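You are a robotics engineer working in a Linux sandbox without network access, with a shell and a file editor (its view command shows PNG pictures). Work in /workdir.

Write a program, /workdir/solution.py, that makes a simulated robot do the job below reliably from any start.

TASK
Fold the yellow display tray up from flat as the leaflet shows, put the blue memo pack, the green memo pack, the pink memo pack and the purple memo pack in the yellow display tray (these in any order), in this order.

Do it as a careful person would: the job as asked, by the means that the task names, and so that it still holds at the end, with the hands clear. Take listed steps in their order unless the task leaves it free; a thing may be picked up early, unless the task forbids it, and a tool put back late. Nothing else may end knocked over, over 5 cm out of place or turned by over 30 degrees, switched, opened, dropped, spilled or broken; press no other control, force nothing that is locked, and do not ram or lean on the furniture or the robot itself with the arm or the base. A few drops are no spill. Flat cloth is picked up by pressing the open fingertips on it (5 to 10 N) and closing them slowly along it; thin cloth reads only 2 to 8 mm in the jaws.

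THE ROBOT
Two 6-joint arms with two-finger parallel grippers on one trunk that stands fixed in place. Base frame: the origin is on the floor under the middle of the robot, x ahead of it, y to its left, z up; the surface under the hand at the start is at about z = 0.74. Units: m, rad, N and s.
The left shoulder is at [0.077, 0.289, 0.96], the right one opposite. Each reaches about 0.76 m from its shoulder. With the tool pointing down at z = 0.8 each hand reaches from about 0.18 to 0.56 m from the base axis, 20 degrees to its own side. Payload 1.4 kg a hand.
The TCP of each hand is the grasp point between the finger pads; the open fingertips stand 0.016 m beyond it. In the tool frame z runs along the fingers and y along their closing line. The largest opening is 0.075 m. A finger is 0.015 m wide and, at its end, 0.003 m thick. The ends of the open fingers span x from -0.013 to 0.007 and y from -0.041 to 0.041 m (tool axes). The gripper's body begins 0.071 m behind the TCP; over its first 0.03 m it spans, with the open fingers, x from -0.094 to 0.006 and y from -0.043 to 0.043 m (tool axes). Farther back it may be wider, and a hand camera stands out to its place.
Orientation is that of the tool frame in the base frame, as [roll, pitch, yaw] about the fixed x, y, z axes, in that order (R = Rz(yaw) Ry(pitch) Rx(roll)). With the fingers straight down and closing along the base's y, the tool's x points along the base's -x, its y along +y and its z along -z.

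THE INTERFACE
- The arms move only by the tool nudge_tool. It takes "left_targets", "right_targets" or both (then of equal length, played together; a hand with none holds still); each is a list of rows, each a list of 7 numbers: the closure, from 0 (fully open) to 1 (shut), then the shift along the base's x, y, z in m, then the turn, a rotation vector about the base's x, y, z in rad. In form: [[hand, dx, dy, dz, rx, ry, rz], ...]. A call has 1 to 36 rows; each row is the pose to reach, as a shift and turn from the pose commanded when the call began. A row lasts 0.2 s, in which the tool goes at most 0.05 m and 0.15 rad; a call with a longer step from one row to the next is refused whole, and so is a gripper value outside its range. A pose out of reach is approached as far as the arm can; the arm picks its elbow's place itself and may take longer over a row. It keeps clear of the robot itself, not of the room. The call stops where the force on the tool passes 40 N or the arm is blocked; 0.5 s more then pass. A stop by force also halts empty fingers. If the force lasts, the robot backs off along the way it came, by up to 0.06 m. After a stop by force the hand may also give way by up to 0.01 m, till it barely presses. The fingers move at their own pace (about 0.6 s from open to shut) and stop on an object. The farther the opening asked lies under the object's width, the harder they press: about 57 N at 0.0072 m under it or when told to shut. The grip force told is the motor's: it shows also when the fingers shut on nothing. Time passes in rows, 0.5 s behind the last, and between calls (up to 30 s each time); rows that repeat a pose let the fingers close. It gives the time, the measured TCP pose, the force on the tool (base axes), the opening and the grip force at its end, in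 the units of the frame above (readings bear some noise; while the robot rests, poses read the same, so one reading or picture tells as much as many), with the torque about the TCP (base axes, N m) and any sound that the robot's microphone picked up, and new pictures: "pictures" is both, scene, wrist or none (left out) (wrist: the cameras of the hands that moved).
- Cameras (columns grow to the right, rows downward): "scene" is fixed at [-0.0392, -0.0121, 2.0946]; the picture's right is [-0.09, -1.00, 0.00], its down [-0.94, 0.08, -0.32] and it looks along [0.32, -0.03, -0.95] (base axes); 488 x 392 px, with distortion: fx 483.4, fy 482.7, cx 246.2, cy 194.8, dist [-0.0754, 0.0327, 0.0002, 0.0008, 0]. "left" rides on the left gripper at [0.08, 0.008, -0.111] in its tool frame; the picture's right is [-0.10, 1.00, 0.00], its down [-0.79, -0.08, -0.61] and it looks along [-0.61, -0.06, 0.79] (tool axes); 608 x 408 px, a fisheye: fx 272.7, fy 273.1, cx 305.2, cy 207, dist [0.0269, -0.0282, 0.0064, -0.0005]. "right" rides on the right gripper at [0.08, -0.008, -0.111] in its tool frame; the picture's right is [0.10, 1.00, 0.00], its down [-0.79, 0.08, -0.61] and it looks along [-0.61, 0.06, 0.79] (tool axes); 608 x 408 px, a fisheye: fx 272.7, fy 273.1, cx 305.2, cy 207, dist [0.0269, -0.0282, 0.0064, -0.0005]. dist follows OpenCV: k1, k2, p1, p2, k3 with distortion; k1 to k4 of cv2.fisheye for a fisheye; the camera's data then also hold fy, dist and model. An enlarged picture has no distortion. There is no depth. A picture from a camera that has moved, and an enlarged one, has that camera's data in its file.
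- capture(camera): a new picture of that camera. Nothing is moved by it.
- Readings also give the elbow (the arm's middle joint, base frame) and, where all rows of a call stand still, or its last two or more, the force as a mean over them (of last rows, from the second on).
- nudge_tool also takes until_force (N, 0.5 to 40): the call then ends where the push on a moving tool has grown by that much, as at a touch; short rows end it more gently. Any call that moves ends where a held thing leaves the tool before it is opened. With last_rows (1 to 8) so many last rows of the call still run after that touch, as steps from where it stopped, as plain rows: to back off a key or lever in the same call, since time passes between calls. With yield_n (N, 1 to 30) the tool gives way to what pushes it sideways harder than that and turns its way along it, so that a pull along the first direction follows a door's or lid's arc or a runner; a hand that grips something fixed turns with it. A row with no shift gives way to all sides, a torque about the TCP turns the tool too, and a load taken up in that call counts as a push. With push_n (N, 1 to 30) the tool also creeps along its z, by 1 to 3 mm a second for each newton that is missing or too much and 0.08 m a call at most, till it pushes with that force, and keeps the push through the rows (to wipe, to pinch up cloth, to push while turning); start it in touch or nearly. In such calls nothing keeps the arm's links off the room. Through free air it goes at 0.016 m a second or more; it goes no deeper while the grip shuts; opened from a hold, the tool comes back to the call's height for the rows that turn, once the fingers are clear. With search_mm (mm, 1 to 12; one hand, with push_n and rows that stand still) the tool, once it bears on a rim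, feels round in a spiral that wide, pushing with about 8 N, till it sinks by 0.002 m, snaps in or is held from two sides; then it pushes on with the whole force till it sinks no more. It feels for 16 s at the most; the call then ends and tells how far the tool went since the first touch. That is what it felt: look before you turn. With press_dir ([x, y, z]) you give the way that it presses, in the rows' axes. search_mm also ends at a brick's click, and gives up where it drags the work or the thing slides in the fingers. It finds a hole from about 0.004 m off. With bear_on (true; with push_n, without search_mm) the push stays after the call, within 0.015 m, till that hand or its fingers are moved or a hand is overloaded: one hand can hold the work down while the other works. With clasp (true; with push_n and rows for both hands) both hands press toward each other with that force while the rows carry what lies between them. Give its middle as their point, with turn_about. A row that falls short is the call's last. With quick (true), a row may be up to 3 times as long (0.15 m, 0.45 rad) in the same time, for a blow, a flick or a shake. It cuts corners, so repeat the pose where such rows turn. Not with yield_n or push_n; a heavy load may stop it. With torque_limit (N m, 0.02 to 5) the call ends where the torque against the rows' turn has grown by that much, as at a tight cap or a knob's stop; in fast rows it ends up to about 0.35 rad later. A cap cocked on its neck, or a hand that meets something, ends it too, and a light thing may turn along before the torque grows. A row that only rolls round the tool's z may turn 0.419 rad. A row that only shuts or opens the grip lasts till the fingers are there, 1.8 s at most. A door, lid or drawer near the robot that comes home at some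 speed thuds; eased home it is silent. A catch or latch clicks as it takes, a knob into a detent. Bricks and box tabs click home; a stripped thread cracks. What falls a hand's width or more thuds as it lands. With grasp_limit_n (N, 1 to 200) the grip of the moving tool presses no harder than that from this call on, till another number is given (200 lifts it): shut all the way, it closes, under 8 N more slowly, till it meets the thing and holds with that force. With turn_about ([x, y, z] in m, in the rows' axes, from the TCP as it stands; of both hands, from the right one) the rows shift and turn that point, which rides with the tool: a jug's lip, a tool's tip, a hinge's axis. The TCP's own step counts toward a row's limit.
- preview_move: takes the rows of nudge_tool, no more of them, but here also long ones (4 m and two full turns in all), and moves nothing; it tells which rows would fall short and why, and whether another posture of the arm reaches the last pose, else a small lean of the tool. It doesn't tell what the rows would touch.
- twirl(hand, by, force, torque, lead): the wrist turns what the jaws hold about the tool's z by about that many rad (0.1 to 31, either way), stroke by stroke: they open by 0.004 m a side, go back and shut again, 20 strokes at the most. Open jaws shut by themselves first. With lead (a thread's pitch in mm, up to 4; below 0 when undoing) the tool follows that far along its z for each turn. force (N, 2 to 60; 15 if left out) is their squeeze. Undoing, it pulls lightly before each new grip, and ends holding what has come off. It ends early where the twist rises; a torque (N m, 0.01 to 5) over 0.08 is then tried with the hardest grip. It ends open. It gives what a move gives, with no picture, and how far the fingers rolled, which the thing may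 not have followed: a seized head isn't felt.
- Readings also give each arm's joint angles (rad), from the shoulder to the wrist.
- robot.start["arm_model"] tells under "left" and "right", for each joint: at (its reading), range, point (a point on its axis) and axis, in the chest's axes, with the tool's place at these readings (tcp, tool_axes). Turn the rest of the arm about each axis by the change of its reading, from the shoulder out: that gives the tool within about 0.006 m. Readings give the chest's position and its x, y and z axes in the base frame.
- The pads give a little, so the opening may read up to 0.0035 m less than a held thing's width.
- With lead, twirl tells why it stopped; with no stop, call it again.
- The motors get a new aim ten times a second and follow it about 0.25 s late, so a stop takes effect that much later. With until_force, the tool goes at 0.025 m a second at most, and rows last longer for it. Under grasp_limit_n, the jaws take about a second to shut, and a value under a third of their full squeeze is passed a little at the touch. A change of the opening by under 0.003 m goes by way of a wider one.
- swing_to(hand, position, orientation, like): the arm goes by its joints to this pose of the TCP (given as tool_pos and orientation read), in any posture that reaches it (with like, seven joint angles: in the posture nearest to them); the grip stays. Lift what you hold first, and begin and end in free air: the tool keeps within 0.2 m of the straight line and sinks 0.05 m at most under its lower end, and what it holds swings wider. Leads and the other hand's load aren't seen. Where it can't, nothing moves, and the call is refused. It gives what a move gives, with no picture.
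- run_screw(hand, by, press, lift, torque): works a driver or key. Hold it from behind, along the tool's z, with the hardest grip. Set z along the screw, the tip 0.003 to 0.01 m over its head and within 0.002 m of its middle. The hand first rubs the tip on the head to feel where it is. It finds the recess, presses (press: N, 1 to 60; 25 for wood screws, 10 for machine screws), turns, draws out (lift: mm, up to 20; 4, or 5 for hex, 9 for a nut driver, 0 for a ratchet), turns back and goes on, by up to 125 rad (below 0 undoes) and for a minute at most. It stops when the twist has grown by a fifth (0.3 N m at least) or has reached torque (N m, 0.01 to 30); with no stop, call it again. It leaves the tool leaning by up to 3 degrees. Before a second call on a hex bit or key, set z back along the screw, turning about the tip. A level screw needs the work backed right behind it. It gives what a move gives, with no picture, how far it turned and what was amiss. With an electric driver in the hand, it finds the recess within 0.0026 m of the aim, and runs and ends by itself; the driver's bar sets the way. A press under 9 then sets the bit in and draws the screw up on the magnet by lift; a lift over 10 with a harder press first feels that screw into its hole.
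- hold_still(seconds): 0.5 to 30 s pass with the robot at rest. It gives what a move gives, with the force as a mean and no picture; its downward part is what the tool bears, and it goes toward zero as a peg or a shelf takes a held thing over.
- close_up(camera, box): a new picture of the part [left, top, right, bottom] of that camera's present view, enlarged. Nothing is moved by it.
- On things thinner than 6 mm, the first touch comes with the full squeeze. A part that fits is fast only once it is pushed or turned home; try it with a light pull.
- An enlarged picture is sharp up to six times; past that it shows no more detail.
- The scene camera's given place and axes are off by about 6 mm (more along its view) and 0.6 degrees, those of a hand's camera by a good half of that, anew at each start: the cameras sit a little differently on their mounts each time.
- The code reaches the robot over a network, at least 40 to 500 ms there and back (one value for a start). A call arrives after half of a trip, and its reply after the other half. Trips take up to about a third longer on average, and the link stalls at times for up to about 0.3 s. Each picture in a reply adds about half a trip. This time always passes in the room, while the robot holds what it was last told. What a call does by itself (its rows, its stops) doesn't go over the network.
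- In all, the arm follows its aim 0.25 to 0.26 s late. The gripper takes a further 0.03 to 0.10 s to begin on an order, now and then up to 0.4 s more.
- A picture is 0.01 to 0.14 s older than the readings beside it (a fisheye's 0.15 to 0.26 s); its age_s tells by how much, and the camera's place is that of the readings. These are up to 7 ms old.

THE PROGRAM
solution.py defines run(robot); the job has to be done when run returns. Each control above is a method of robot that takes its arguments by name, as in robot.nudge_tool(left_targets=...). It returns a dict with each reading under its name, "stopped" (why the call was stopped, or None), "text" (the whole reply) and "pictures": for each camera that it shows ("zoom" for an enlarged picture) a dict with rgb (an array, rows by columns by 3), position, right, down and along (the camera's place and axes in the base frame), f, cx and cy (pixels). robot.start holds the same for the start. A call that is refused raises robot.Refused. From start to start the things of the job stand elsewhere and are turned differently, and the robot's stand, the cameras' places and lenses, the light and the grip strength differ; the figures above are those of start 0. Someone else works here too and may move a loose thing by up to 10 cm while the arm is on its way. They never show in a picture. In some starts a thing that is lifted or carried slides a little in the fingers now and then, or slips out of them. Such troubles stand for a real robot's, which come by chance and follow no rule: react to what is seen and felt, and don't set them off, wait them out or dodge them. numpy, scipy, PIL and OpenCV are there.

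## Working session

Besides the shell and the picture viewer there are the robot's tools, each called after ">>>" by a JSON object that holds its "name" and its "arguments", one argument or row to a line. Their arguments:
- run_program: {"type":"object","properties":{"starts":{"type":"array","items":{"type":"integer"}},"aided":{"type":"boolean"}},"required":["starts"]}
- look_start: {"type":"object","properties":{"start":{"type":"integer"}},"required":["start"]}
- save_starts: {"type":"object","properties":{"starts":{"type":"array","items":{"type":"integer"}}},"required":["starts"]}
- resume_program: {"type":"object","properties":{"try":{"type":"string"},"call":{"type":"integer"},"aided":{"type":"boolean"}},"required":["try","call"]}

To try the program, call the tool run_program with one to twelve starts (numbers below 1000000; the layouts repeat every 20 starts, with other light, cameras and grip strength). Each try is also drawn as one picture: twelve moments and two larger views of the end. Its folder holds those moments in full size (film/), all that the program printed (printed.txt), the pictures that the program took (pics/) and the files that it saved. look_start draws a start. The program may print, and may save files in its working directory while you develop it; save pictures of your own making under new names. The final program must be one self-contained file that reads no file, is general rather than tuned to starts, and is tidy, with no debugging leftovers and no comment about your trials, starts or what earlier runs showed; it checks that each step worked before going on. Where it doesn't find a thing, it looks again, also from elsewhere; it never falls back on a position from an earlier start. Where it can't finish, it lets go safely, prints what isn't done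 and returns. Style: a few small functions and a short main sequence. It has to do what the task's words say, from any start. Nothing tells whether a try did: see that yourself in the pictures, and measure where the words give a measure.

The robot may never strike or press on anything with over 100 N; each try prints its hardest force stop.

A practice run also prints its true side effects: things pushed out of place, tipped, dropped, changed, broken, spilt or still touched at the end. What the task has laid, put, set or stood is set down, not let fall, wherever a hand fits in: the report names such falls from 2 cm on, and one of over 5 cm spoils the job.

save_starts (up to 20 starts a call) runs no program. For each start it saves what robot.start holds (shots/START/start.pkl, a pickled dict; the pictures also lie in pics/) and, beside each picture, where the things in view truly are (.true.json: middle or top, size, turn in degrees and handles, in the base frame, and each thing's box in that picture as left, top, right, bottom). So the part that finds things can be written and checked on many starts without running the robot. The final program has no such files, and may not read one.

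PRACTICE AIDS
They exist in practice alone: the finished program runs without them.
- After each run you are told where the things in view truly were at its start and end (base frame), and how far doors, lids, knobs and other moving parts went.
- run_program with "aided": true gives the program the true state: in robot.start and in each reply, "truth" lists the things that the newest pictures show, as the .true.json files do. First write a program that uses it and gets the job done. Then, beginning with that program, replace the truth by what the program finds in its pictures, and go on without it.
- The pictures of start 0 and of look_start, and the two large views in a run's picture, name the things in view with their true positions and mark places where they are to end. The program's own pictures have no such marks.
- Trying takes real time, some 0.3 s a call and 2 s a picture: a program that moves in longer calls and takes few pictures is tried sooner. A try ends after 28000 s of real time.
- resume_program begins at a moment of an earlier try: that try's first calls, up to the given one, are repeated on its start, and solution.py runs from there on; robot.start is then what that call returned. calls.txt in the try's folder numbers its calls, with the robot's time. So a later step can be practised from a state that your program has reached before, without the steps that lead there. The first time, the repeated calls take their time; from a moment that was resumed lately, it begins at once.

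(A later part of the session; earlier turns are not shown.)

```bash
cd /workdir && awk '($1+0>=100){p=1} ($1+0>=200){p=0} p' runs/049_start5/log.txt | sed 's/ off .*//' | cut -c1-190
```

```text
100 lift_wall:590 R[122 -182 1] e[-0 3 1] F[6 1 2] w37.1 T[359 -5 0] fw=82 rfe=-10 lfe=-10
101 lift_wall:591 R[122 -185 0] e[-0 -0 0] F[-6 -1 6] w37.1 T[359 -5 0] fw=82 rfe=-10 lfe=-10
102 lift_wall:592 R[112 -183 21] e[0 2 1] F[3 1 2] w37.1 T[359 -5 0] fw=82 rfe=-10 lfe=-10 bw=60
103 lift_wall:594 R[114 -184 27] e[2 1 6] F[2 1 5] w50.0 T[359 -5 0] z1 t0 fw=82 rfe=-10 lfe=-10 bw=28
104 lift_wall:595 R[109 -183 56] e[2 2 -0] F[-4 -2 1] w50.0 T[359 -5 0] fw=82 rfe=-10 lfe=-10 bw=27
105 bend_wall:625 R[114 -42 37] e[-4 -2 -4] F[1 0 2] w75.1 T[359 -5 0] fw=82 rfe=-10 lfe=-10 bw=27
   fit [106] r 100 97 d [-0 -4.3 -2.9] [354 -4 1] fw=81 rfe=-9 lfe=-15 bw=26
107 bend_wall:628 R[101 -44 9] e[-3 -4 -1] F[7 1 -3] w75.1 T[359 -5 0] fw=82 rfe=-10 lfe=-10 bw=33
108 crank:605 R[92 -43 20] e[-6 -3 -0] F[8 -0 -4] w75.1 T[359 -5 0] fw=82 rfe=-10 lfe=-10 bw=49
109 crank:605 R[83 -44 29] e[-3 -4 -4] F[10 1 -5] w75.1 T[359 -5 0] fw=82 rfe=-10 lfe=-10 bw=63
110 crank:605 R[68 -44 33] e[-7 -4 -6] F[9 1 -4] w75.1 T[359 -5 0] fw=82 rfe=-10 lfe=-10 bw=81
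111 crank:605 R[60 -46 33] e[-1 -5 -9] F[11 2 -4] w75.1 T[358 -6 0] fw=82 rfe=-10 lfe=-10 bw=89
112 crank:605 R[57 -45 33] e[6 -5 -8] F[10 0 -4] w75.1 T[358 -6 0] fw=82 rfe=-10 lfe=-10 bw=93
113 crank:605 R[55 -45 32] e[9 -5 -8] F[13 0 -3] w75.1 T[358 -6 0] fw=82 rfe=-10 lfe=-10 bw=94
114 crank:605 R[54 -46 31] e[10 -5 -7] F[14 1 -2] w75.1 T[358 -6 -1] fw=82 rfe=-10 lfe=-10 bw=95
115 crank:605 R[49 -47 31] e[7 -7 -6] F[12 -1 -1] w75.1 T[355 -6 -2] fw=82 rfe=-10 lfe=-10 bw=95
116 crank:605 R[49 -47 31] e[12 -7 -4] F[15 0 0] w75.1 T[355 -6 -2] fw=82 rfe=-10 lfe=-10 bw=95
117 crank:605 R[49 -48 30] e[12 -7 -4] F[14 0 0] w75.1 T[355 -6 -2] fw=82 rfe=-10 lfe=-10 bw=96
118 bend_wall:633 R[77 -39 101] e[-0 1 0] F[-1 0 -3] w75.1 T[355 -6 -2] fw=82 rfe=-10 lfe=-10 bw=54
## walls_up () went 118
119 let_go:538 L[-6 35 11] e[4 -10 10] F[2 -1 8] w19.7 R[77 -38 102] e[-0 1 1] F[2 2 -2] w75.1 T[355 -6 -2] fw=82 rfe=-10 lfe=-10 bw=54
120 let_go:539 L[-12 50 81] e[-2 5 -5] F[0 0 -3] w20.1 R[79 -41 101] e[1 -2 -1] F[-3 -0 1] w75.1 T[353 -3 -2] fw=82 rfe=-10 lfe=-10 bw=54
121 survey:521 L[-23 177 167] e[-3 3 -3] F[3 -2 1] w0.0 R[-26 -165 171] e[1 0 1] F[3 1 1] w0.0 T[353 -3 -2] fw=82 rfe=-10 lfe=-10 bw=54
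   fit [122, 123] l 433 370 d [3.1 0.2 -1.6] [348 -4 -1] fw=82 rfe=-10 lfe=-10 bw=55
   fit [122, 123] l 433 373 d [0.2 0 -0 ] [348 -4 -1] fw=82 rfe=-10 lfe=-10 bw=55
## walls_up () done 123
124 hold_wall:646 L[116 64 55] e[-3 2 -5] F[-1 0 1] w50.0 T[353 -3 -2] fw=82 rfe=-10 lfe=-10 bw=54
   fit [125] l 96 92 d [1 2.5 -0.7] [347 -6 -0] fw=82 rfe=-10 lfe=-10 bw=54
126 hold_wall:648 L[97 62 13] e[-2 0 -4] F[6 -2 -0] w3.4 T[351 -4 -2] fw=82 rfe=-10 lfe=-10 bw=87
127 hold_wall:649 L[96 63 11] e[-3 1 -6] F[-4 2 1] w3.4 T[351 -4 -2] z1 t0 fw=82 rfe=-10 lfe=-10 bw=87
128 hold_wall:650 L[96 68 9] e[-6 -1 -8] F[-4 1 10] w3.4 T[351 -2 -1] fw=82 rfe=-10 lfe=-10 bw=87
   fit [129] l 30 29 d [2.7 -0.5 1.2] [349 0 -0] fw=81 rfe=-10 lfe=-10 bw=88
130 fold_ear:665 R[-139 -159 68] e[-5 -1 -2] F[0 -1 2] w0.0 T[351 -2 -1] fw=82 rfe=-10 lfe=-10 bw=89
   fit [131] r 124 100 d [5.4 -3.4 0 ] [347 2 -0] fw=81 rfe=-10 lfe=-10 bw=88
133 fold_ear:667 R[-71 -75 21] e[-4 -4 -3] F[2 2 -1] w0.0 T[351 -2 -1] fw=80 rfe=149 lfe=-10 bw=89
134 fold_ear:668 R[-42 -104 99] e[3 -1 -1] F[-0 -0 -2] w0.0 T[351 -2 -1] fw=78 rfe=81 lfe=-10 bw=89
135 fold_ear:665 R[121 -166 67] e[-4 -2 -3] F[1 -0 1] w0.0 T[351 -2 -1] fw=78 rfe=81 lfe=-10 bw=89
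   fit [136] r 129 111 d [-2.3 6 -1.4] [348 -2 -0] fw=78 rfe=82 lfe=-10 bw=87
138 fold_ear:667 R[67 -72 22] e[-0 -1 -1] F[-7 -3 1] w0.0 T[351 -2 -1] fw=78 rfe=81 lfe=-10 bw=89 rbe=153
139 fold_ear:668 R[45 -102 101] e[-0 1 1] F[0 0 -3] w0.0 T[352 -2 -1] fw=78 rfe=81 lfe=-10 bw=89 rbe=82
## ears_in (-1,) went 139
140 let_go:538 L[104 61 11] e[6 -2 2] F[0 -1 2] w22.4 R[46 -100 104] e[1 2 2] F[1 2 -2] w20.1 T[346 -4 -1] z1 t0 fw=78 rfe=81 lfe=-10 bw=62 rbe=82
141 let_go:539 L[96 62 80] e[-2 -1 -4] F[-0 0 -3] w22.1 R[42 -105 99] e[-3 -3 -2] F[-1 0 1] w20.1 T[336 -3 1] fw=78 rfe=81 lfe=-10 bw=55 rbe=82
142 survey:521 L[-23 174 166] e[-4 2 -4] F[4 -2 0] w0.0 R[-17 -169 168] e[-1 -1 -2] F[3 1 1] w0.0 T[336 -3 1] fw=78 rfe=81 lfe=-10 bw=55 rbe=82
   fit [143, 144] l 446 381 d [0.6 1.3 -0.2] [332 -3 2] fw=77 rfe=78 lfe=-10 bw=55 rbe=82
   fit [143, 144] l 442 378 d [-0.1 0.1 -0.1] [332 -3 2] fw=77 rfe=77 lfe=-10 bw=54 rbe=82
## ears_in (-1,) done 144
145 hold_wall:646 R[115 -64 57] e[-3 -2 -3] F[1 1 2] w50.0 T[336 -3 1] fw=78 rfe=81 lfe=-10 bw=55 rbe=82
   fit [146] r 114 106 d [-2.8 1.1 -3.6] [332 -4 1] fw=76 rfe=77 lfe=-11 bw=54 rbe=82
147 hold_wall:648 R[96 -64 15] e[-3 -2 -2] F[5 1 -1] w2.0 T[333 -5 1] z1 t0 fw=78 rfe=80 lfe=-10 bw=89 rbe=81
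148 hold_wall:649 R[99 -61 17] e[-0 1 0] F[-1 -1 -2] w2.0 T[336 -2 1] z2 t1 fw=78 rfe=80 lfe=-10 bw=89 rbe=81
149 hold_wall:650 R[111 -64 12] e[-4 -3 -5] F[-5 -1 12] w2.0 T[349 0 0] fw=78 rfe=80 lfe=-10 bw=89 rbe=81
   fit [150] r 35 31 d [5.6 3.2 2.5] [347 -2 -0] fw=76 rfe=77 lfe=-10 bw=88 rbe=82
151 fold_ear:665 L[-139 159 67] e[-5 1 -3] F[0 -0 2] w0.0 T[349 0 0] z1 t0 fw=78 rfe=80 lfe=-10 bw=89 rbe=81
   fit [152] l 135 123 d [6.9 0.7 -0.3] [344 1 1] fw=76 rfe=77 lfe=-10 bw=88 rbe=82
154 fold_ear:667 L[-72 76 17] e[-5 5 -7] F[3 -2 -1] w0.0 T[349 0 0] fw=80 rfe=80 lfe=145 bw=89 rbe=81
155 fold_ear:668 L[-47 104 95] e[-2 1 -5] F[0 -1 -2] w0.0 T[350 0 0] fw=78 rfe=80 lfe=79 bw=89 rbe=81
156 fold_ear:665 L[125 167 64] e[-2 3 -6] F[-0 -0 2] w0.0 T[350 0 0] fw=78 rfe=80 lfe=79 bw=89 rbe=81
   fit [157] l 121 107 d [-1.7 -1.3 1.8] [343 1 1] fw=77 rfe=76 lfe=82 bw=87 rbe=82
159 fold_ear:667 L[66 77 20] e[-1 7 -4] F[-7 4 1] w0.0 T[351 1 -1] fw=78 rfe=80 lfe=78 bw=89 rbe=81 lbe=144
160 fold_ear:668 L[43 104 99] e[-2 0 -1] F[1 -0 -1] w0.0 T[351 1 -1] fw=78 rfe=80 lfe=78 bw=89 rbe=81 lbe=78
## ears_in (1,) went 160
161 let_go:538 L[40 105 99] e[-2 1 0] F[-1 -0 -2] w20.1 R[105 -68 14] e[1 -1 -1] F[-4 -1 2] w22.1 T[339 3 -2] fw=78 rfe=80 lfe=78 bw=58 rbe=81 lbe=78
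162 let_go:539 L[44 103 101] e[1 -0 2] F[1 1 -2] w20.1 R[105 -66 85] e[1 0 0] F[-0 0 -2] w22.1 T[337 3 -3] fw=78 rfe=80 lfe=78 bw=55 rbe=81 lbe=78
163 survey:521 L[-19 173 167] e[-8 3 -3] F[3 -2 0] w0.0 R[-15 -170 169] e[1 1 -1] F[4 2 0] w0.0 T[337 3 -3] fw=78 rfe=80 lfe=78 bw=55 rbe=81 lbe=78
   fit [164, 165] l 433 358 d [-0.3 0.2 -1.1] [333 3 -2] fw=77 rfe=75 lfe=79 bw=55 rbe=82 lbe=82
   fit [164, 165] l 435 358 d [-0.2 0 -0.1] [333 3 -2] fw=77 rfe=75 lfe=78 bw=54 rbe=82 lbe=82
## ears_in (1,) done 165
166 hold_wall:646 R[114 -64 56] e[-4 -1 -4] F[-0 0 1] w50.0 T[337 3 -3] fw=78 rfe=80 lfe=78 bw=55 rbe=81 lbe=78
   fit [167] r 78 76 d [-2.9 -0.3 -3.8] [333 3 -2] fw=76 rfe=75 lfe=78 bw=54 rbe=83 lbe=82
168 hold_wall:648 R[96 -64 14] e[-3 -2 -3] F[5 0 -2] w3.1 T[333 1 -2] z1 t0 fw=78 rfe=80 lfe=78 bw=87 rbe=81 lbe=78
169 hold_wall:649 R[96 -64 14] e[-3 -2 -3] F[5 1 -1] w3.1 T[333 1 -2] z1 t0 fw=78 rfe=80 lfe=78 bw=87 rbe=81 lbe=78
170 hold_wall:650 R[112 -62 10] e[-6 -2 -7] F[-5 -3 11] w3.1 T[347 3 -1] fw=78 rfe=80 lfe=78 bw=87 rbe=81 lbe=78
   fit [171] r 12 10 d [9.3 -0.1 2.5] [345 1 -1] fw=76 rfe=75 lfe=78 bw=88 rbe=83 lbe=82
172 raise_flap:681 L[45 223 44] e[-5 2 -5] F[-2 -0 1] w39.8 T[347 3 -1] fw=78 rfe=80 lfe=78 bw=87 rbe=81 lbe=78
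   fit [173] l 122 119 d [8.5 -5.1 2.5] [343 5 -0] fw=79 rfe=76 lfe=78 bw=87 rbe=82 lbe=82
174 raise_flap:683 L[46 222 17] e[-4 1 -3] F[0 -1 3] w39.8 R[104 -68 44] e[-2 -1 -3] F[-0 -0 -3] w3.1 T[349 1 -1] z15 t8 fw=78 rfe=80 lfe=78 bw=80 rbe=81 lbe=78
175 raise_flap:684 L[44 191 27] e[-6 3 -7] F[5 2 -3] w39.8 T[350 1 -1] z15 t9 fw=78 rfe=80 lfe=78 bw=80 rbe=81 lbe=78 lO=2
176 raise_flap:685 L[47 82 93] e[-3 -1 1] F[-6 5 1] w39.8 T[339 -2 -2] fw=78 rfe=80 lfe=91 bw=86 rbe=81 lbe=90 lO=91 lT=8 lI=6
177 raise_flap:686 L[49 206 130] e[-1 2 -2] F[0 0 -2] w39.8 T[339 -3 -1] fw=78 rfe=80 lfe=91 bw=86 rbe=81 lbe=83 lO=44
178 roll_flap:707 L[-2 234 50] e[-2 2 -4] F[-0 -0 2] w61.5 T[339 -3 -1] fw=78 rfe=80 lfe=78 bw=86 rbe=81 lbe=83 lO=44
   fit [179] l 174 148 d [2.9 3.2 -0.7] [341 2 -0] fw=79 rfe=79 lfe=78 bw=86 rbe=83 lbe=80 lO=51
180 roll_flap:709 L[-4 103 41] e[-3 -3 16] F[-2 4 14] w42.2 T[339 -7 0] fw=88 rfe=80 lfe=94 bw=89 rbe=81 lbe=96 lO=91 lT=99 lI=20
181 roll_flap:710 L[-1 99 18] e[-1 -8 2] F[-1 -4 9] w24.1 T[339 -6 0] fw=88 rfe=80 lfe=91 bw=88 rbe=81 lbe=90 lO=90 lT=99 lI=56
182 lock_flap:720 L[2 109 8] e[2 -5 -1] F[5 -5 -2] w8.5 T[339 -4 -1] fw=85 rfe=80 lfe=90 bw=86 rbe=81 lbe=90 lO=90 lT=70 lI=110
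183 lock_flap:724 L[1 112 63] e[1 3 -3] F[1 -0 -2] w0.0 T[338 -2 -1] fw=85 rfe=80 lfe=90 bw=86 rbe=81 lbe=90 lO=90 lT=70 lI=108
184 lock_flap:727 L[-3 109 59] e[-3 2 -3] F[1 1 -3] w0.0 T[338 -2 -1] fw=85 rfe=80 lfe=90 bw=86 rbe=81 lbe=90 lO=90 lT=70 lI=108
185 lock_flap:727 L[-3 103 58] e[-3 -1 -4] F[-0 0 -1] w0.0 T[338 -2 -1] fw=85 rfe=80 lfe=90 bw=86 rbe=81 lbe=90 lO=90 lT=70 lI=108
186 lock_flap:727 L[-5 106 59] e[-4 -4 -3] F[0 -1 -2] w0.0 T[338 -2 -1] fw=85 rfe=80 lfe=90 bw=86 rbe=81 lbe=90 lO=90 lT=70 lI=108
## TROUBLE end_closed Trouble('the tabs did not click')
187 let_go:538 L[-6 104 60] e[-1 -2 1] F[1 -1 -2] w20.1 R[97 -64 9] e[1 3 2] F[-0 -1 -2] w22.8 T[337 0 -1] fw=85 rfe=80 lfe=90 bw=85 rbe=81 lbe=90 lO=90 lT=70 lI=108
188 let_go:539 L[-7 110 79] e[-2 3 -5] F[1 -1 -3] w20.1 R[96 -68 83] e[1 -0 -1] F[2 -1 -2] w22.8 T[337 0 -1] fw=85 rfe=80 lfe=90 bw=85 rbe=81 lbe=90 lO=90 lT=70 lI=108
189 survey:521 L[-17 171 166] e[-6 3 -4] F[4 -3 1] w0.0 R[-8 -172 169] e[2 -0 -1] F[5 1 -0] w0.0 T[337 0 -1] fw=85 rfe=80 lfe=90 bw=85 rbe=81 lbe=90 lO=90 lT=70 lI=108
   fit [190, 191] l 429 351 d [5.4 -15.2 1 ] [337 6 -1] fw=83 rfe=79 lfe=85 bw=83 rbe=83 lbe=85 lO=68 lT=32 lI=69
   fit [190, 191] l 421 351 d [0.4 -0.5 0.7] [337 8 -1] fw=83 rfe=79 lfe=85 bw=83 rbe=83 lbe=86 lO=68 lT=31 lI=68
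192 hold_wall:646 R[100 -64 56] e[-3 -2 -4] F[0 1 2] w49.6 T[337 0 -1] fw=85 rfe=80 lfe=90 bw=85 rbe=81 lbe=90 lO=90 lT=70 lI=108
   fit [193] r 60 44 d [-6.3 9.2 -6.9] [337 -1 -1] fw=82 rfe=79 lfe=85 bw=84 rbe=83 lbe=86 lO=68 lT=31 lI=68
194 hold_wall:648 R[96 -60 15] e[-3 2 -2] F[5 2 0] w2.0 T[335 -1 -1] z2 t1 fw=85 rfe=79 lfe=90 bw=89 rbe=80 lbe=90 lO=90 lT=70 lI=107
195 hold_wall:649 R[98 -63 15] e[-1 -1 -2] F[0 0 -2] w2.0 T[335 -1 -1] z2 t1 fw=85 rfe=79 lfe=90 bw=89 rbe=80 lbe=90 lO=90 lT=70 lI=107
196 hold_wall:650 R[110 -58 10] e[-3 1 -7] F[-2 -0 11] w2.0 T[348 3 -1] fw=85 rfe=79 lfe=90 bw=89 rbe=80 lbe=90 lO=90 lT=70 lI=107
   fit [197] r 11 8 d [4.9 -0.1 0.7] [348 1 -0] fw=82 rfe=79 lfe=85 bw=88 rbe=83 lbe=86 lO=68 lT=31 lI=68
198 roll_flap:707 L[-4 157 48] e[-4 1 -5] F[0 -1 2] w60.5 T[348 3 -1] z1 t0 fw=85 rfe=79 lfe=90 bw=89 rbe=80 lbe=90 lO=90 lT=70 lI=106
   fit [199] l 104 76 d [2.5 -10.5 2.6] [346 8 -0] fw=84 rfe=81 lfe=86 bw=86 rbe=84 lbe=86 lO=69 lT=33 lI=70
```

```bash
cd /workdir && wc -l src/*.py && cat src/1_geom.py src/2_arm.py
```

```text
   94 src/1_geom.py
  145 src/2_arm.py
  268 src/3_tray.py
  227 src/5_fold.py
  186 src/6_packs.py
  107 src/7_main.py
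 1027 total
"""Folds the display tray up from its flat blank and puts the four memo packs in it.

Tray axes: u runs from the front wall to the back wall, v to the left, z up from the table.
Places on the tray are given in mm and degrees, everything else in m and rad.
"""
import re
from collections import namedtuple

import cv2
import numpy as np
from scipy.ndimage import label, map_coordinates
from scipy.spatial.transform import Rotation

TABLE = 0.74
DOWN = np.diag([-1.0, 1.0, -1.0])
UP = np.array([0.0, 0.0, 1.0])
FRONT, BACK, RIGHT, LEFT = -1, 1, -1, 1


class Trouble(Exception):
    """A step did not go as planned."""


def expect(condition, complaint):
    if not condition:
        raise Trouble(complaint)


# ---------------------------------------------------------------- geometry

def mm(*values):
    return np.array(values, float) / 1000


def rot(vector):
    return cv2.Rodrigues(np.array(vector, float))[0]


def pose(position, axes=np.eye(3)):
    frame = np.eye(4)
    frame[:3, :3], frame[:3, 3] = axes, position
    return frame


def on_table(x, y, turn):
    return pose([x, y, TABLE], rot(UP * turn))


BASE = on_table(0, 0, 0)


def about(point, vector):
    """The turn by a rotation vector about a point."""
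    axes = rot(vector)
    return pose(point - axes @ point, axes)


def apply(frame, points):
    return points @ frame[:3, :3].T + frame[:3, 3]


def change(a, b):
    """Shift and rotation vector that lead from frame a to frame b."""
    return np.r_[b[:3, 3] - a[:3, 3], Rotation.from_matrix(b[:3, :3] @ a[:3, :3].T).as_rotvec()]


def between(a, b, share):
    step = change(a, b) * share
    return pose(a[:3, 3] + step[:3], rot(step[3:]) @ a[:3, :3])


def strides(a, b, shift, turn):
    """How many steps of this size lie between two frames."""
    step = change(a, b)
    return max(np.linalg.norm(step[:3]) / shift, np.linalg.norm(step[3:]) / turn)


def unit(vectors):
    return vectors / (np.linalg.norm(vectors, axis=-1, keepdims=True) + 1e-12)


def cos_sin(degrees):
    return np.cos(np.radians(degrees)), np.sin(np.radians(degrees))


def square_axes(columns):
    left, _, right = np.linalg.svd(np.array(columns, float).T)
    return left @ right


def camera_frame(picture):
    return pose(picture['position'], square_axes([picture[name] for name in ('right', 'down', 'along')]))


# ---------------------------------------------------------------- moving the soft arms

JOINTS = [0, 1, 3, 4, 5, 6]
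STIFFNESS = np.array([80, 80, 80, 10, 10, 10.0])
DROOP = mm(0, -4, -3, 1, 0, 0)
WIDEST = 75
TIP = 16

Key = namedtuple('Key', 'frame opening force')


class Arm:
    """One arm: its kinematics, its readings and what it was last told."""

    def __init__(self, robot, side):
        self.robot, self.side, self.name = robot, side, 'left' if side == LEFT else 'right'
        model, chest = robot.start['arm_model'][self.name], np.array(robot.start['chest position'])
        self.rest, self.limits = np.array(model['at'])[JOINTS], np.array(model['range'])[JOINTS]
        self.points, self.axes = np.array(model['point'])[JOINTS] + chest, unit(np.array(model['axis'])[JOINTS])
        self.tool = pose(model['tcp'] + chest, square_axes(model['tool_axes']))
        self.offset = np.zeros(6)        # true joint angles less the read ones
        self.mount = np.zeros(3)         # true place of the camera less the given one, in tool axes
        self.other = self.hold = None    # the other arm, and the key with which this one holds the tray
        self.clicks = 0                  # how many the robot has heard
        self.read(robot.start)
        self.restart()
        self.camera = np.linalg.inv(self.reading) @ camera_frame(robot.start['pictures'][self.name])

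    def read(self, reply):
        axes = Rotation.from_euler('xyz', reply[self.name + '_orientation']).as_matrix()
        self.reading = pose(reply[self.name + '_tool_pos'], axes)
        self.joints = self.inverse(self.reading, np.array(reply[self.name + '_joint angles'])[JOINTS])[0]
        self.width = reply[self.name + '_grip_width'] * 1000
        self.clicks += reply.get('text', '').count('click')

    def restart(self):
        """Takes the measured pose as the commanded one, as the robot does after a stop."""
        self.key, self.way = Key(self.frame(), self.width, np.zeros(3)), np.zeros(6)
        self.commanded = self.key._replace(frame=self.reading)

    def forward(self, joints):
        """Tool frame and Jacobian at these joint angles."""
        frame, points, axes = np.eye(4), [], []
        for point, axis, angle in zip(self.points, self.axes, joints - self.rest):
            points.append(apply(frame, point))
            axes.append(frame[:3, :3] @ axis)
            frame = frame @ about(point, axis * angle)
        frame = frame @ self.tool
        return frame, np.hstack([np.cross(axes, frame[:3, 3] - points), axes]).T

    def inverse(self, goal, joints):
        """Joint angles for a tool frame, and whether they reach it."""
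        for _ in range(40):
            frame, jacobian = self.forward(joints)
            error = change(frame, goal)
            if np.abs(error).max() < 1e-5:
                return joints, True
            step = np.linalg.solve(jacobian.T @ jacobian + 1e-6 * np.eye(6), jacobian.T @ error)
            joints = np.clip(joints + step * min(1, 0.4 / np.abs(step).max()), *self.limits.T)
        return joints, False

    def frame(self):
        """Where the tool truly is."""
        return self.forward(self.joints + self.offset)[0]

    def commands(self, keys):
        """What to command so that the tool, despite friction and softness, follows the keys."""
        joints = last = self.joints + self.offset
        for key in keys:
            joints = self.inverse(key.frame, joints)[0]
            frame, jacobian = self.forward(joints)
            expect(strides(frame, key.frame, 0.02, 0.2) < 1, 'a pose is out of reach')
            moving = np.abs(joints - last) > 0.0015
            self.way, last = np.where(moving, np.sign(joints - last), self.way), np.where(moving, joints, last)
            stretch = np.linalg.norm((apply(frame, mm(-44, 0, -220)) - self.points[0])[:2])
            lead = self.way * mm(7, 2 + 62 * stretch, 17, 18, 21, 14) + DROOP + key.force @ jacobian[:3] / STIFFNESS
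            aim = np.clip(joints - self.offset + lead, *(self.limits + [0.01, -0.01]).T)
            yield Key(self.forward(aim)[0], key.opening, np.zeros(3))

    def at(self, frame, place, yaw=0, lean=(0, 0), opening=0, force=(0, 0, 0), pad=0):
        """The key that puts the fingertips at a place in a frame.

        All is told as for the right hand and mirrored for the left one. lean tips the hand's body toward +u and
        +v; pad (1 or -1) means the tip of the finger on that side of the tool's y instead of the middle.
        """
        flip = np.array([1, -self.side, 1])
        axes = rot(np.radians([self.side * lean[1], lean[0], 0])) @ rot(UP * np.radians(-self.side * yaw)) @ DOWN
        tool = pose(mm(*place) * flip - axes @ (mm(2, pad * opening / 2, TIP) * flip), axes)
        return Key(frame @ tool, opening, frame[:3, :3] @ (force * flip))


def fill_in(plans, step, turn):
    """Short, equally many steps from each arm's first key through its other ones."""
    paths = {arm: keys[:1] for arm, keys in plans.items()}
    for keys in list(zip(*plans.values()))[1:]:
        pairs = [(paths[arm][-1], key) for arm, key in zip(plans, keys)]
        count = 1 + int(max(max(strides(a.frame, b.frame, step / 1000, turn), np.linalg.norm(b.force - a.force) / 3,
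                                abs(b.opening - a.opening) / 2 / step) for a, b in pairs))
        for path, (a, b) in zip(paths.values(), pairs):
            path += [Key(between(a.frame, b.frame, s), a.opening + (b.opening - a.opening) * s,
                         a.force + (b.force - a.force) * s) for s in np.arange(1, count + 1) / count]
    return {arm: path[1:] for arm, path in paths.items()}


def move(plans, step=25, squeeze=None):
    """Takes one or both arms through their keys, step mm a row; squeeze limits the grip's force."""
    paths = fill_in({arm: [arm.key] + keys + keys[-1:] * 2 for arm, keys in plans.items()}, step, 0.09)
    aims, jolts = {arm: list(arm.commands(path)) for arm, path in paths.items()}, 0
    while all(aims.values()):
        aims, jolted = play(aims, squeeze)
        jolts += bool(jolted)
        expect(jolts < 3 and (step < 15 or jolted not in plans), 'a hand ran into something')
    for arm in plans:
        arm.key = plans[arm][-1]


def play(aims, squeeze):
    """Sends as many aims as one call takes. Gives back the rest, and the arm that a jolt has stopped, if any."""
    aims = fill_in({arm: [arm.commanded] + keys for arm, keys in aims.items()}, 48, 0.125)
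    call = {'grasp_limit_n': squeeze} if squeeze else {}
    for arm, keys in aims.items():
        call[arm.name + '_targets'] = [[float(np.clip(1 - key.opening / WIDEST, 0, 1))]
                                       + change(arm.commanded.frame, key.frame).tolist() for key in keys[:36]]
        arm.commanded = keys[:36][-1]
    reply = arm.robot.nudge_tool(**call)
    arm.read(reply)
    arm.other.read(reply)
    if not reply['stopped']:
        expect('out of reach' not in reply['text'], 'a pose was out of reach')
        return {arm: keys[36:] for arm, keys in aims.items()}, None
    aims.setdefault(arm.other, [arm.other.commanded] * len(keys))
    for arm in aims:
        arm.commanded = arm.commanded._replace(frame=arm.reading)
    jolt = re.search(r'row (\d+) \((\w+) hand\): the (force|held thing)', reply['stopped'])
    expect(jolt, reply['stopped'])
    return {arm: keys[max(int(jolt[1]) - 2, 0):] for arm, keys in aims.items()}, arm if arm.name == jolt[2] else arm.other


def grip(arm, opening, squeeze=200):
    """Opens or shuts the fingers where the hand is and tells the width between them."""
    arm.key = arm.key._replace(opening=opening)
    move({arm: [arm.key] * 5}, squeeze=squeeze)
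    return arm.width
```

```bash
cd /workdir && cat src/3_tray.py
```

```text
# ---------------------------------------------------------------- pictures

class View:
    """A new picture from an arm's camera."""

    def __init__(self, arm):
        self.arm, self.lens = arm, arm.robot.capture(camera=arm.name)['pictures'][arm.name]
        arm.joints = arm.inverse(camera_frame(self.lens) @ np.linalg.inv(arm.camera), arm.joints)[0]
        self.joints, self.in_tool = arm.joints, pose(arm.mount) @ arm.camera
        self.rgb = np.asarray(self.lens['rgb'], np.float32)

    def camera(self, offset=None):
        return self.arm.forward(self.joints + (self.arm.offset if offset is None else offset))[0] @ self.in_tool

    def pixels(self, points, camera=None):
        """Where points of the base frame appear through the fisheye lens."""
        local = apply(np.linalg.inv(self.camera() if camera is None else camera), points)
        angle = np.arctan2(np.linalg.norm(local[..., :2], axis=-1), local[..., 2])
        radius = angle * np.polyval(np.r_[self.lens['dist'][::-1], 1], np.minimum(angle, 1.6) ** 2)
        focal, middle = [self.lens['f'], self.lens['fy']], [self.lens['cx'], self.lens['cy']]
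        return unit(local[..., :2]) * radius[..., None] * focal + middle

    def spot(self, pixel, height):
        """The point at a height over the table that appears at this pixel."""
        bearing, camera = (pixel - [self.lens['cx'], self.lens['cy']]) / self.lens['f'], self.camera()
        ray = camera[:3, :3] @ rot([-bearing[1], bearing[0], 0]) @ UP
        return camera[:3, 3] + ray * (TABLE + height - camera[2, 3]) / min(ray[2], -0.01)

    def colours(self, pixels):
        """Red, green and blue at these pixels; black outside the picture."""
        return [map_coordinates(self.rgb[..., c], [pixels[..., 1], pixels[..., 0]], order=1) for c in range(3)]


def is_card(red, green, blue):
    return (red - blue > 0.35 * (red + blue + 20)) & (red > green) & (green > 0.55 * red)


def is_table(red, green, blue):
    return green - red > 0.08 * (green + red + 10)


def filled(shape, outlines):
    """A mask of the pixels within any of the outlines."""
    mask = np.zeros(shape[:2], np.uint8)
    for outline in outlines:
        cv2.fillPoly(mask, [(outline * 16).round().astype(np.int32)], 1, shift=4)
    return mask


def total(weights, outlines):
    mask = filled(weights.shape, outlines)
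    return cv2.mean(weights, mask)[0] * cv2.countNonZero(mask)


def climb(score, state, steps):
    """Goes from a state to the nearest peak of score, in ever smaller steps."""
    best = score(state)
    for scale in (1, 1 / 2, 1 / 4, 1 / 8, 1 / 16):
        while True:
            trials = state + np.vstack([np.diag(steps), -np.diag(steps)]) * scale
            scores = [score(trial) for trial in trials]
            if max(scores) <= best:
                break
            state, best = trials[np.argmax(scores)], max(scores)
    return state


def fingertip(view, guess):
    """The pixel of the grey finger's tip near a guess."""
    grid = guess + np.stack(np.meshgrid(np.arange(-25, 25, 0.25), np.arange(-25, 35, 0.25)), -1)
    colours = view.colours(grid)
    parts = label(cv2.morphologyEx(np.uint8(~is_card(*colours) & ~is_table(*colours)), cv2.MORPH_OPEN, np.ones((9, 9))))[0]
    finger = grid[parts == np.bincount(parts[-1], parts[-1] > 0).argmax()]
    return finger[finger[:, 1] < finger[0, 1] + 3].mean(0)


def find_mount(view):
    """Finds the camera's true place on the hand from where it sees the fingertips."""
    arm = view.arm
    tips = np.array([mm(4.6, side * (arm.width / 2 + 2), 15) for side in (-1, 1)])
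    seen = np.array([fingertip(view, guess) for guess in view.pixels(tips, arm.camera)])

    def misfit(mount):
        return 3 * (view.pixels(tips - mount, arm.camera) - seen).ravel()

    mount = np.zeros(3)
    for _ in range(3):
        mount = robust_step(misfit, mount, np.zeros(3), mm(150, 150, 150), 50)
    if np.abs(misfit(mount)).max() < 3 and np.linalg.norm(mount) < 0.013:
        arm.mount = mount
        view.in_tool = pose(mount) @ arm.camera


# ---------------------------------------------------------------- the tray

THICK = 3
WALL_HINGE, WALL_EDGE, EAR_HINGE, END_HINGE = 99, 147.5, 115.5, 118
FLAP = ('outer', 'top', 'inner')

Panel = namedtuple('Panel', 'parent hinge axis outline')


def blank_panels():
    """The panels of the flat blank by name. Each outline ends where its hinge begins."""
    def panel(parent, hinge, outline, signs):
        outline = np.c_[mm(*outline) * signs, np.full(len(outline), THICK / 2000)]
        hinge = np.r_[mm(*hinge) * signs, THICK / 2000]
        return Panel(parent, hinge, unit(np.cross(hinge, UP)), outline)

    def both_halves(half):
        return half + [(-u, v) for u, v in half[::-1]]

    wall = [(WALL_HINGE, EAR_HINGE), (WALL_EDGE, EAR_HINGE), (WALL_EDGE, -EAR_HINGE), (WALL_HINGE, -EAR_HINGE)]
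    ear = [(145, EAR_HINGE), (140.6, 186.5), (130, 210.2), (106.7, 210.2), (102.7, 206.4), (102.7, EAR_HINGE)]
    inner = [(96.4, 174), (93.7, 219.6), (70, 219.6), (68, 223), (38, 223), (36, 219.6)]
    panels = {'floor': panel(None, (0, 0), both_halves([(WALL_HINGE, -END_HINGE), (WALL_HINGE, END_HINGE)]), 1)}
    for a in (-1, 1):
        panels['wall', a] = panel('floor', (WALL_HINGE, 0), wall, (a, 1))
        for b in (-1, 1):
            panels['ear', a, b] = panel(('wall', a), (0, EAR_HINGE), ear, (a, b))
        panels['outer', a] = panel('floor', (0, END_HINGE), both_halves([(101, END_HINGE), (101, 166)]), (1, a))
        panels['top', a] = panel(('outer', a), (0, 166), both_halves([(96.7, 166), (96.7, 174)]), (1, a))
        panels['inner', a] = panel(('top', a), (0, 174), both_halves(inner), (1, a))
    return panels


def usual_shapes():
    """For each wall, ear and end flap, the angles at which it is likely to stand."""
    flaps = [(0, 0, 0), (22, 0, 0), (46, 0, 0), (50, 30, 0), (50, 57, 0), (50, 57, 45), (50, 30, 70), (90, 90, 90)]
    for a in (-1, 1):
        yield [{('wall', a): angle} for angle in (0, 12, 24, 40, 56, 70, 85)]
        yield from ([{('ear', a, b): angle} for angle in (-15, 0, 20, 45, 83)] for b in (-1, 1))
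        yield [{(part, a): angle for part, angle in zip(FLAP, angles)} for angles in flaps]


def rim_points(panel):
    """Points round a panel's outline and the directions that point out of it."""
    corners, points, outward = panel.outline, [], []
    sense = np.sign(np.cross(corners, np.roll(corners, -1, 0))[:, 2].sum())
    for a, b in zip(corners, np.roll(corners, -1, 0)):
        count = max(1, int(np.linalg.norm(b - a) / 0.005))
        points += [a + (b - a) * s for s in (np.arange(count) + 0.5) / count]
        outward += [sense * unit(np.cross(b - a, UP))] * count
    return np.array(points), np.array(outward)


PANELS = blank_panels()
HINGES = list(PANELS)[1:]
SHAPES = list(usual_shapes())
RIM, RIM_OUT = (np.vstack(part) for part in zip(*map(rim_points, PANELS.values())))
RIM_PANEL = np.concatenate([[i] * len(rim_points(panel)[0]) for i, panel in enumerate(PANELS.values())])


def panel_frames(place, angles):
    """For each panel, the frame that takes it from the flat blank to where it is."""
    frames = {'floor': on_table(*place)}
    for name, angle in zip(HINGES, angles):
        panel = PANELS[name]
        frames[name] = frames[panel.parent] @ about(panel.hinge, panel.axis * np.radians(angle))
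    return np.array(list(frames.values()))


def placed(frames, points):
    return np.einsum('nij,nj->ni', frames[:, :3, :3], points) + frames[:, :3, 3]


def by_panel(pixels):
    return np.split(pixels, np.flatnonzero(np.diff(RIM_PANEL)) + 1)


def silhouette(view, frames):
    """The rim points that should stand out against the table: their panels, places, pixels and normals."""
    frames, camera = frames[RIM_PANEL], view.camera()
    sight = np.einsum('nij,ni->nj', frames[:, :3, :3], unit(camera[:3, 3] - placed(frames, RIM)))
    cut_shows = (sight * RIM_OUT).sum(1) > 0.6
    points = RIM + np.outer(np.sign(sight[:, 2]) * np.where(cut_shows, -1, 1), UP) * THICK / 2000
    pixels, out, along = (view.pixels(placed(frames, points + shift / 1000), camera)
                          for shift in (0, RIM_OUT, np.cross(UP, RIM_OUT)))
    normals = unit((along - pixels)[:, ::-1] * [1, -1])
    normals *= np.sign((normals * (out - pixels)).sum(1))[:, None]
    covered = filled(view.rgb.shape, by_panel(pixels))
    free = map_coordinates(covered, (pixels + 3 * normals).T[::-1], order=0, cval=1) == 0
    free &= np.abs(sight[:, 2]) > 0.1
    return RIM_PANEL[free], points[free], pixels[free], normals[free]


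def card_edges(view, pixels, normals, reach):
    """Looks along each normal for the step from card to table. Tells where it is found, and at which pixel."""
    offsets = np.arange(-reach - 4, reach + 4.1, 0.5)
    colours = view.colours(pixels[:, None] + offsets[:, None] * normals[:, None])
    card, table, red = is_card(*colours), is_table(*colours), colours[0]
    drop = red[:, 6:-10] - red[:, 10:-6]
    score = np.where(card[:, 2:-14] & (table[:, 16:] | table[:, 12:-4]), drop / (red[:, 2:-14] + 20), 0)
    row, best = np.arange(len(pixels)), (score * (1 - 0.5 * np.abs(offsets[8:-8]) / reach)).argmax(1)
    best = best.clip(1, drop.shape[1] - 2)
    before, peak, after = (drop[row, best + k] for k in (-1, 0, 1))
    fine = np.clip(0.5 * (before - after) / (before - 2 * peak + after - 1e-6), -1, 1)
    return score[row, best] > 0.15, pixels + (offsets[8:-8][best] + fine / 2)[:, None] * normals


def robust_step(misfit, state, prior, spread, scale):
    """One Gauss-Newton step on misfit(state), deaf to outliers and held to the prior."""
    errors = misfit(state)
    slopes = np.array([(misfit(state + step) - errors) * 1000 for step in np.diag(spread) / 1000]).T
    step = np.zeros(len(state))
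    for width in (4, 2, 1, 1, 1):
        weighted = slopes.T / (1 + ((errors + slopes @ step) / scale / width) ** 2) / (1 + scale) ** 2
        step = -np.linalg.solve(weighted @ slopes + np.eye(len(state)), weighted @ errors + (state - prior) / spread)
    return state + step * spread


class Tray:
    """Where the tray lies (x, y, turn) and how far each hinge is folded, in degrees."""

    def __init__(self):
        self.place = self.home = np.array([0.35, 0, 0])        # at its home both hands reach all of it
        self.angles = dict.fromkeys(HINGES, 0.0)
        self.locked = set()                                    # the ends whose tabs have clicked

    def frame(self):
        return on_table(*self.place)

    def find(self, views):
        """Searches for the place and the angles at which the tray covers most card and least table."""
        weights = [np.float32(is_card(*rgb)) - is_table(*rgb) for rgb in (np.moveaxis(v.rgb, 2, 0) for v in views)]

        def cover(place, angles):
            rim = placed(panel_frames(place, angles.values())[RIM_PANEL], RIM)
            return sum(total(w, by_panel(view.pixels(rim))) for view, w in zip(views, weights))

        def shift():
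            self.place = climb(lambda place: cover(place, self.angles), self.place, [0.04, 0.04, 0.16])

        def refold():
            for shapes in SHAPES:
                best = max((self.angles | shape for shape in shapes), key=lambda angles: cover(self.place, angles))
                if cover(self.place, best) > cover(self.place, self.angles) + 250:
                    self.angles = best

        for improve in (shift, refold, shift, lambda: self.fit(views), refold, lambda: self.fit(views)):
            improve()

    def fit(self, views, reaches=(24, 16, 10, 6, 3, 3)):
        """Fits the tray's place, its angles and the arms' offsets to its outline in the views."""
        count = len(HINGES)
        prior = state = np.concatenate([self.place, list(self.angles.values())] + [v.arm.offset for v in views])
        spread = np.r_[0.006, 0.006, 0.03, [4 if abs(angle) > 3 else 0.2 for angle in self.angles.values()],
                       [0.01, 0.01, 0.01, 0.02, 0.02, 0.02] * len(views)]
        for reach in reaches:
            marks = []
            for view in views:
                panels, points, pixels, normals = silhouette(view, panel_frames(self.place, self.angles.values()))
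                found, edges = card_edges(view, pixels, normals, reach)
                marks.append((view, panels[found], points[found], edges[found], normals[found]))

            def misfit(state):
                frames, offsets = panel_frames(state[:3], state[3:3 + count]), state[3 + count:].reshape(-1, 6)
                return np.concatenate([
                    ((view.pixels(placed(frames[panels], points), view.camera(offset)) - edges) * normals).sum(1)
                    for (view, panels, points, edges, normals), offset in zip(marks, offsets)])

            state = robust_step(misfit, state, prior, spread, reach / 6)
            self.place, self.angles = state[:3], dict(zip(HINGES, state[3:3 + count]))
            for view, offset in zip(views, state[3 + count:].reshape(-1, 6)):
                view.arm.offset = offset
        return misfit(state)
```

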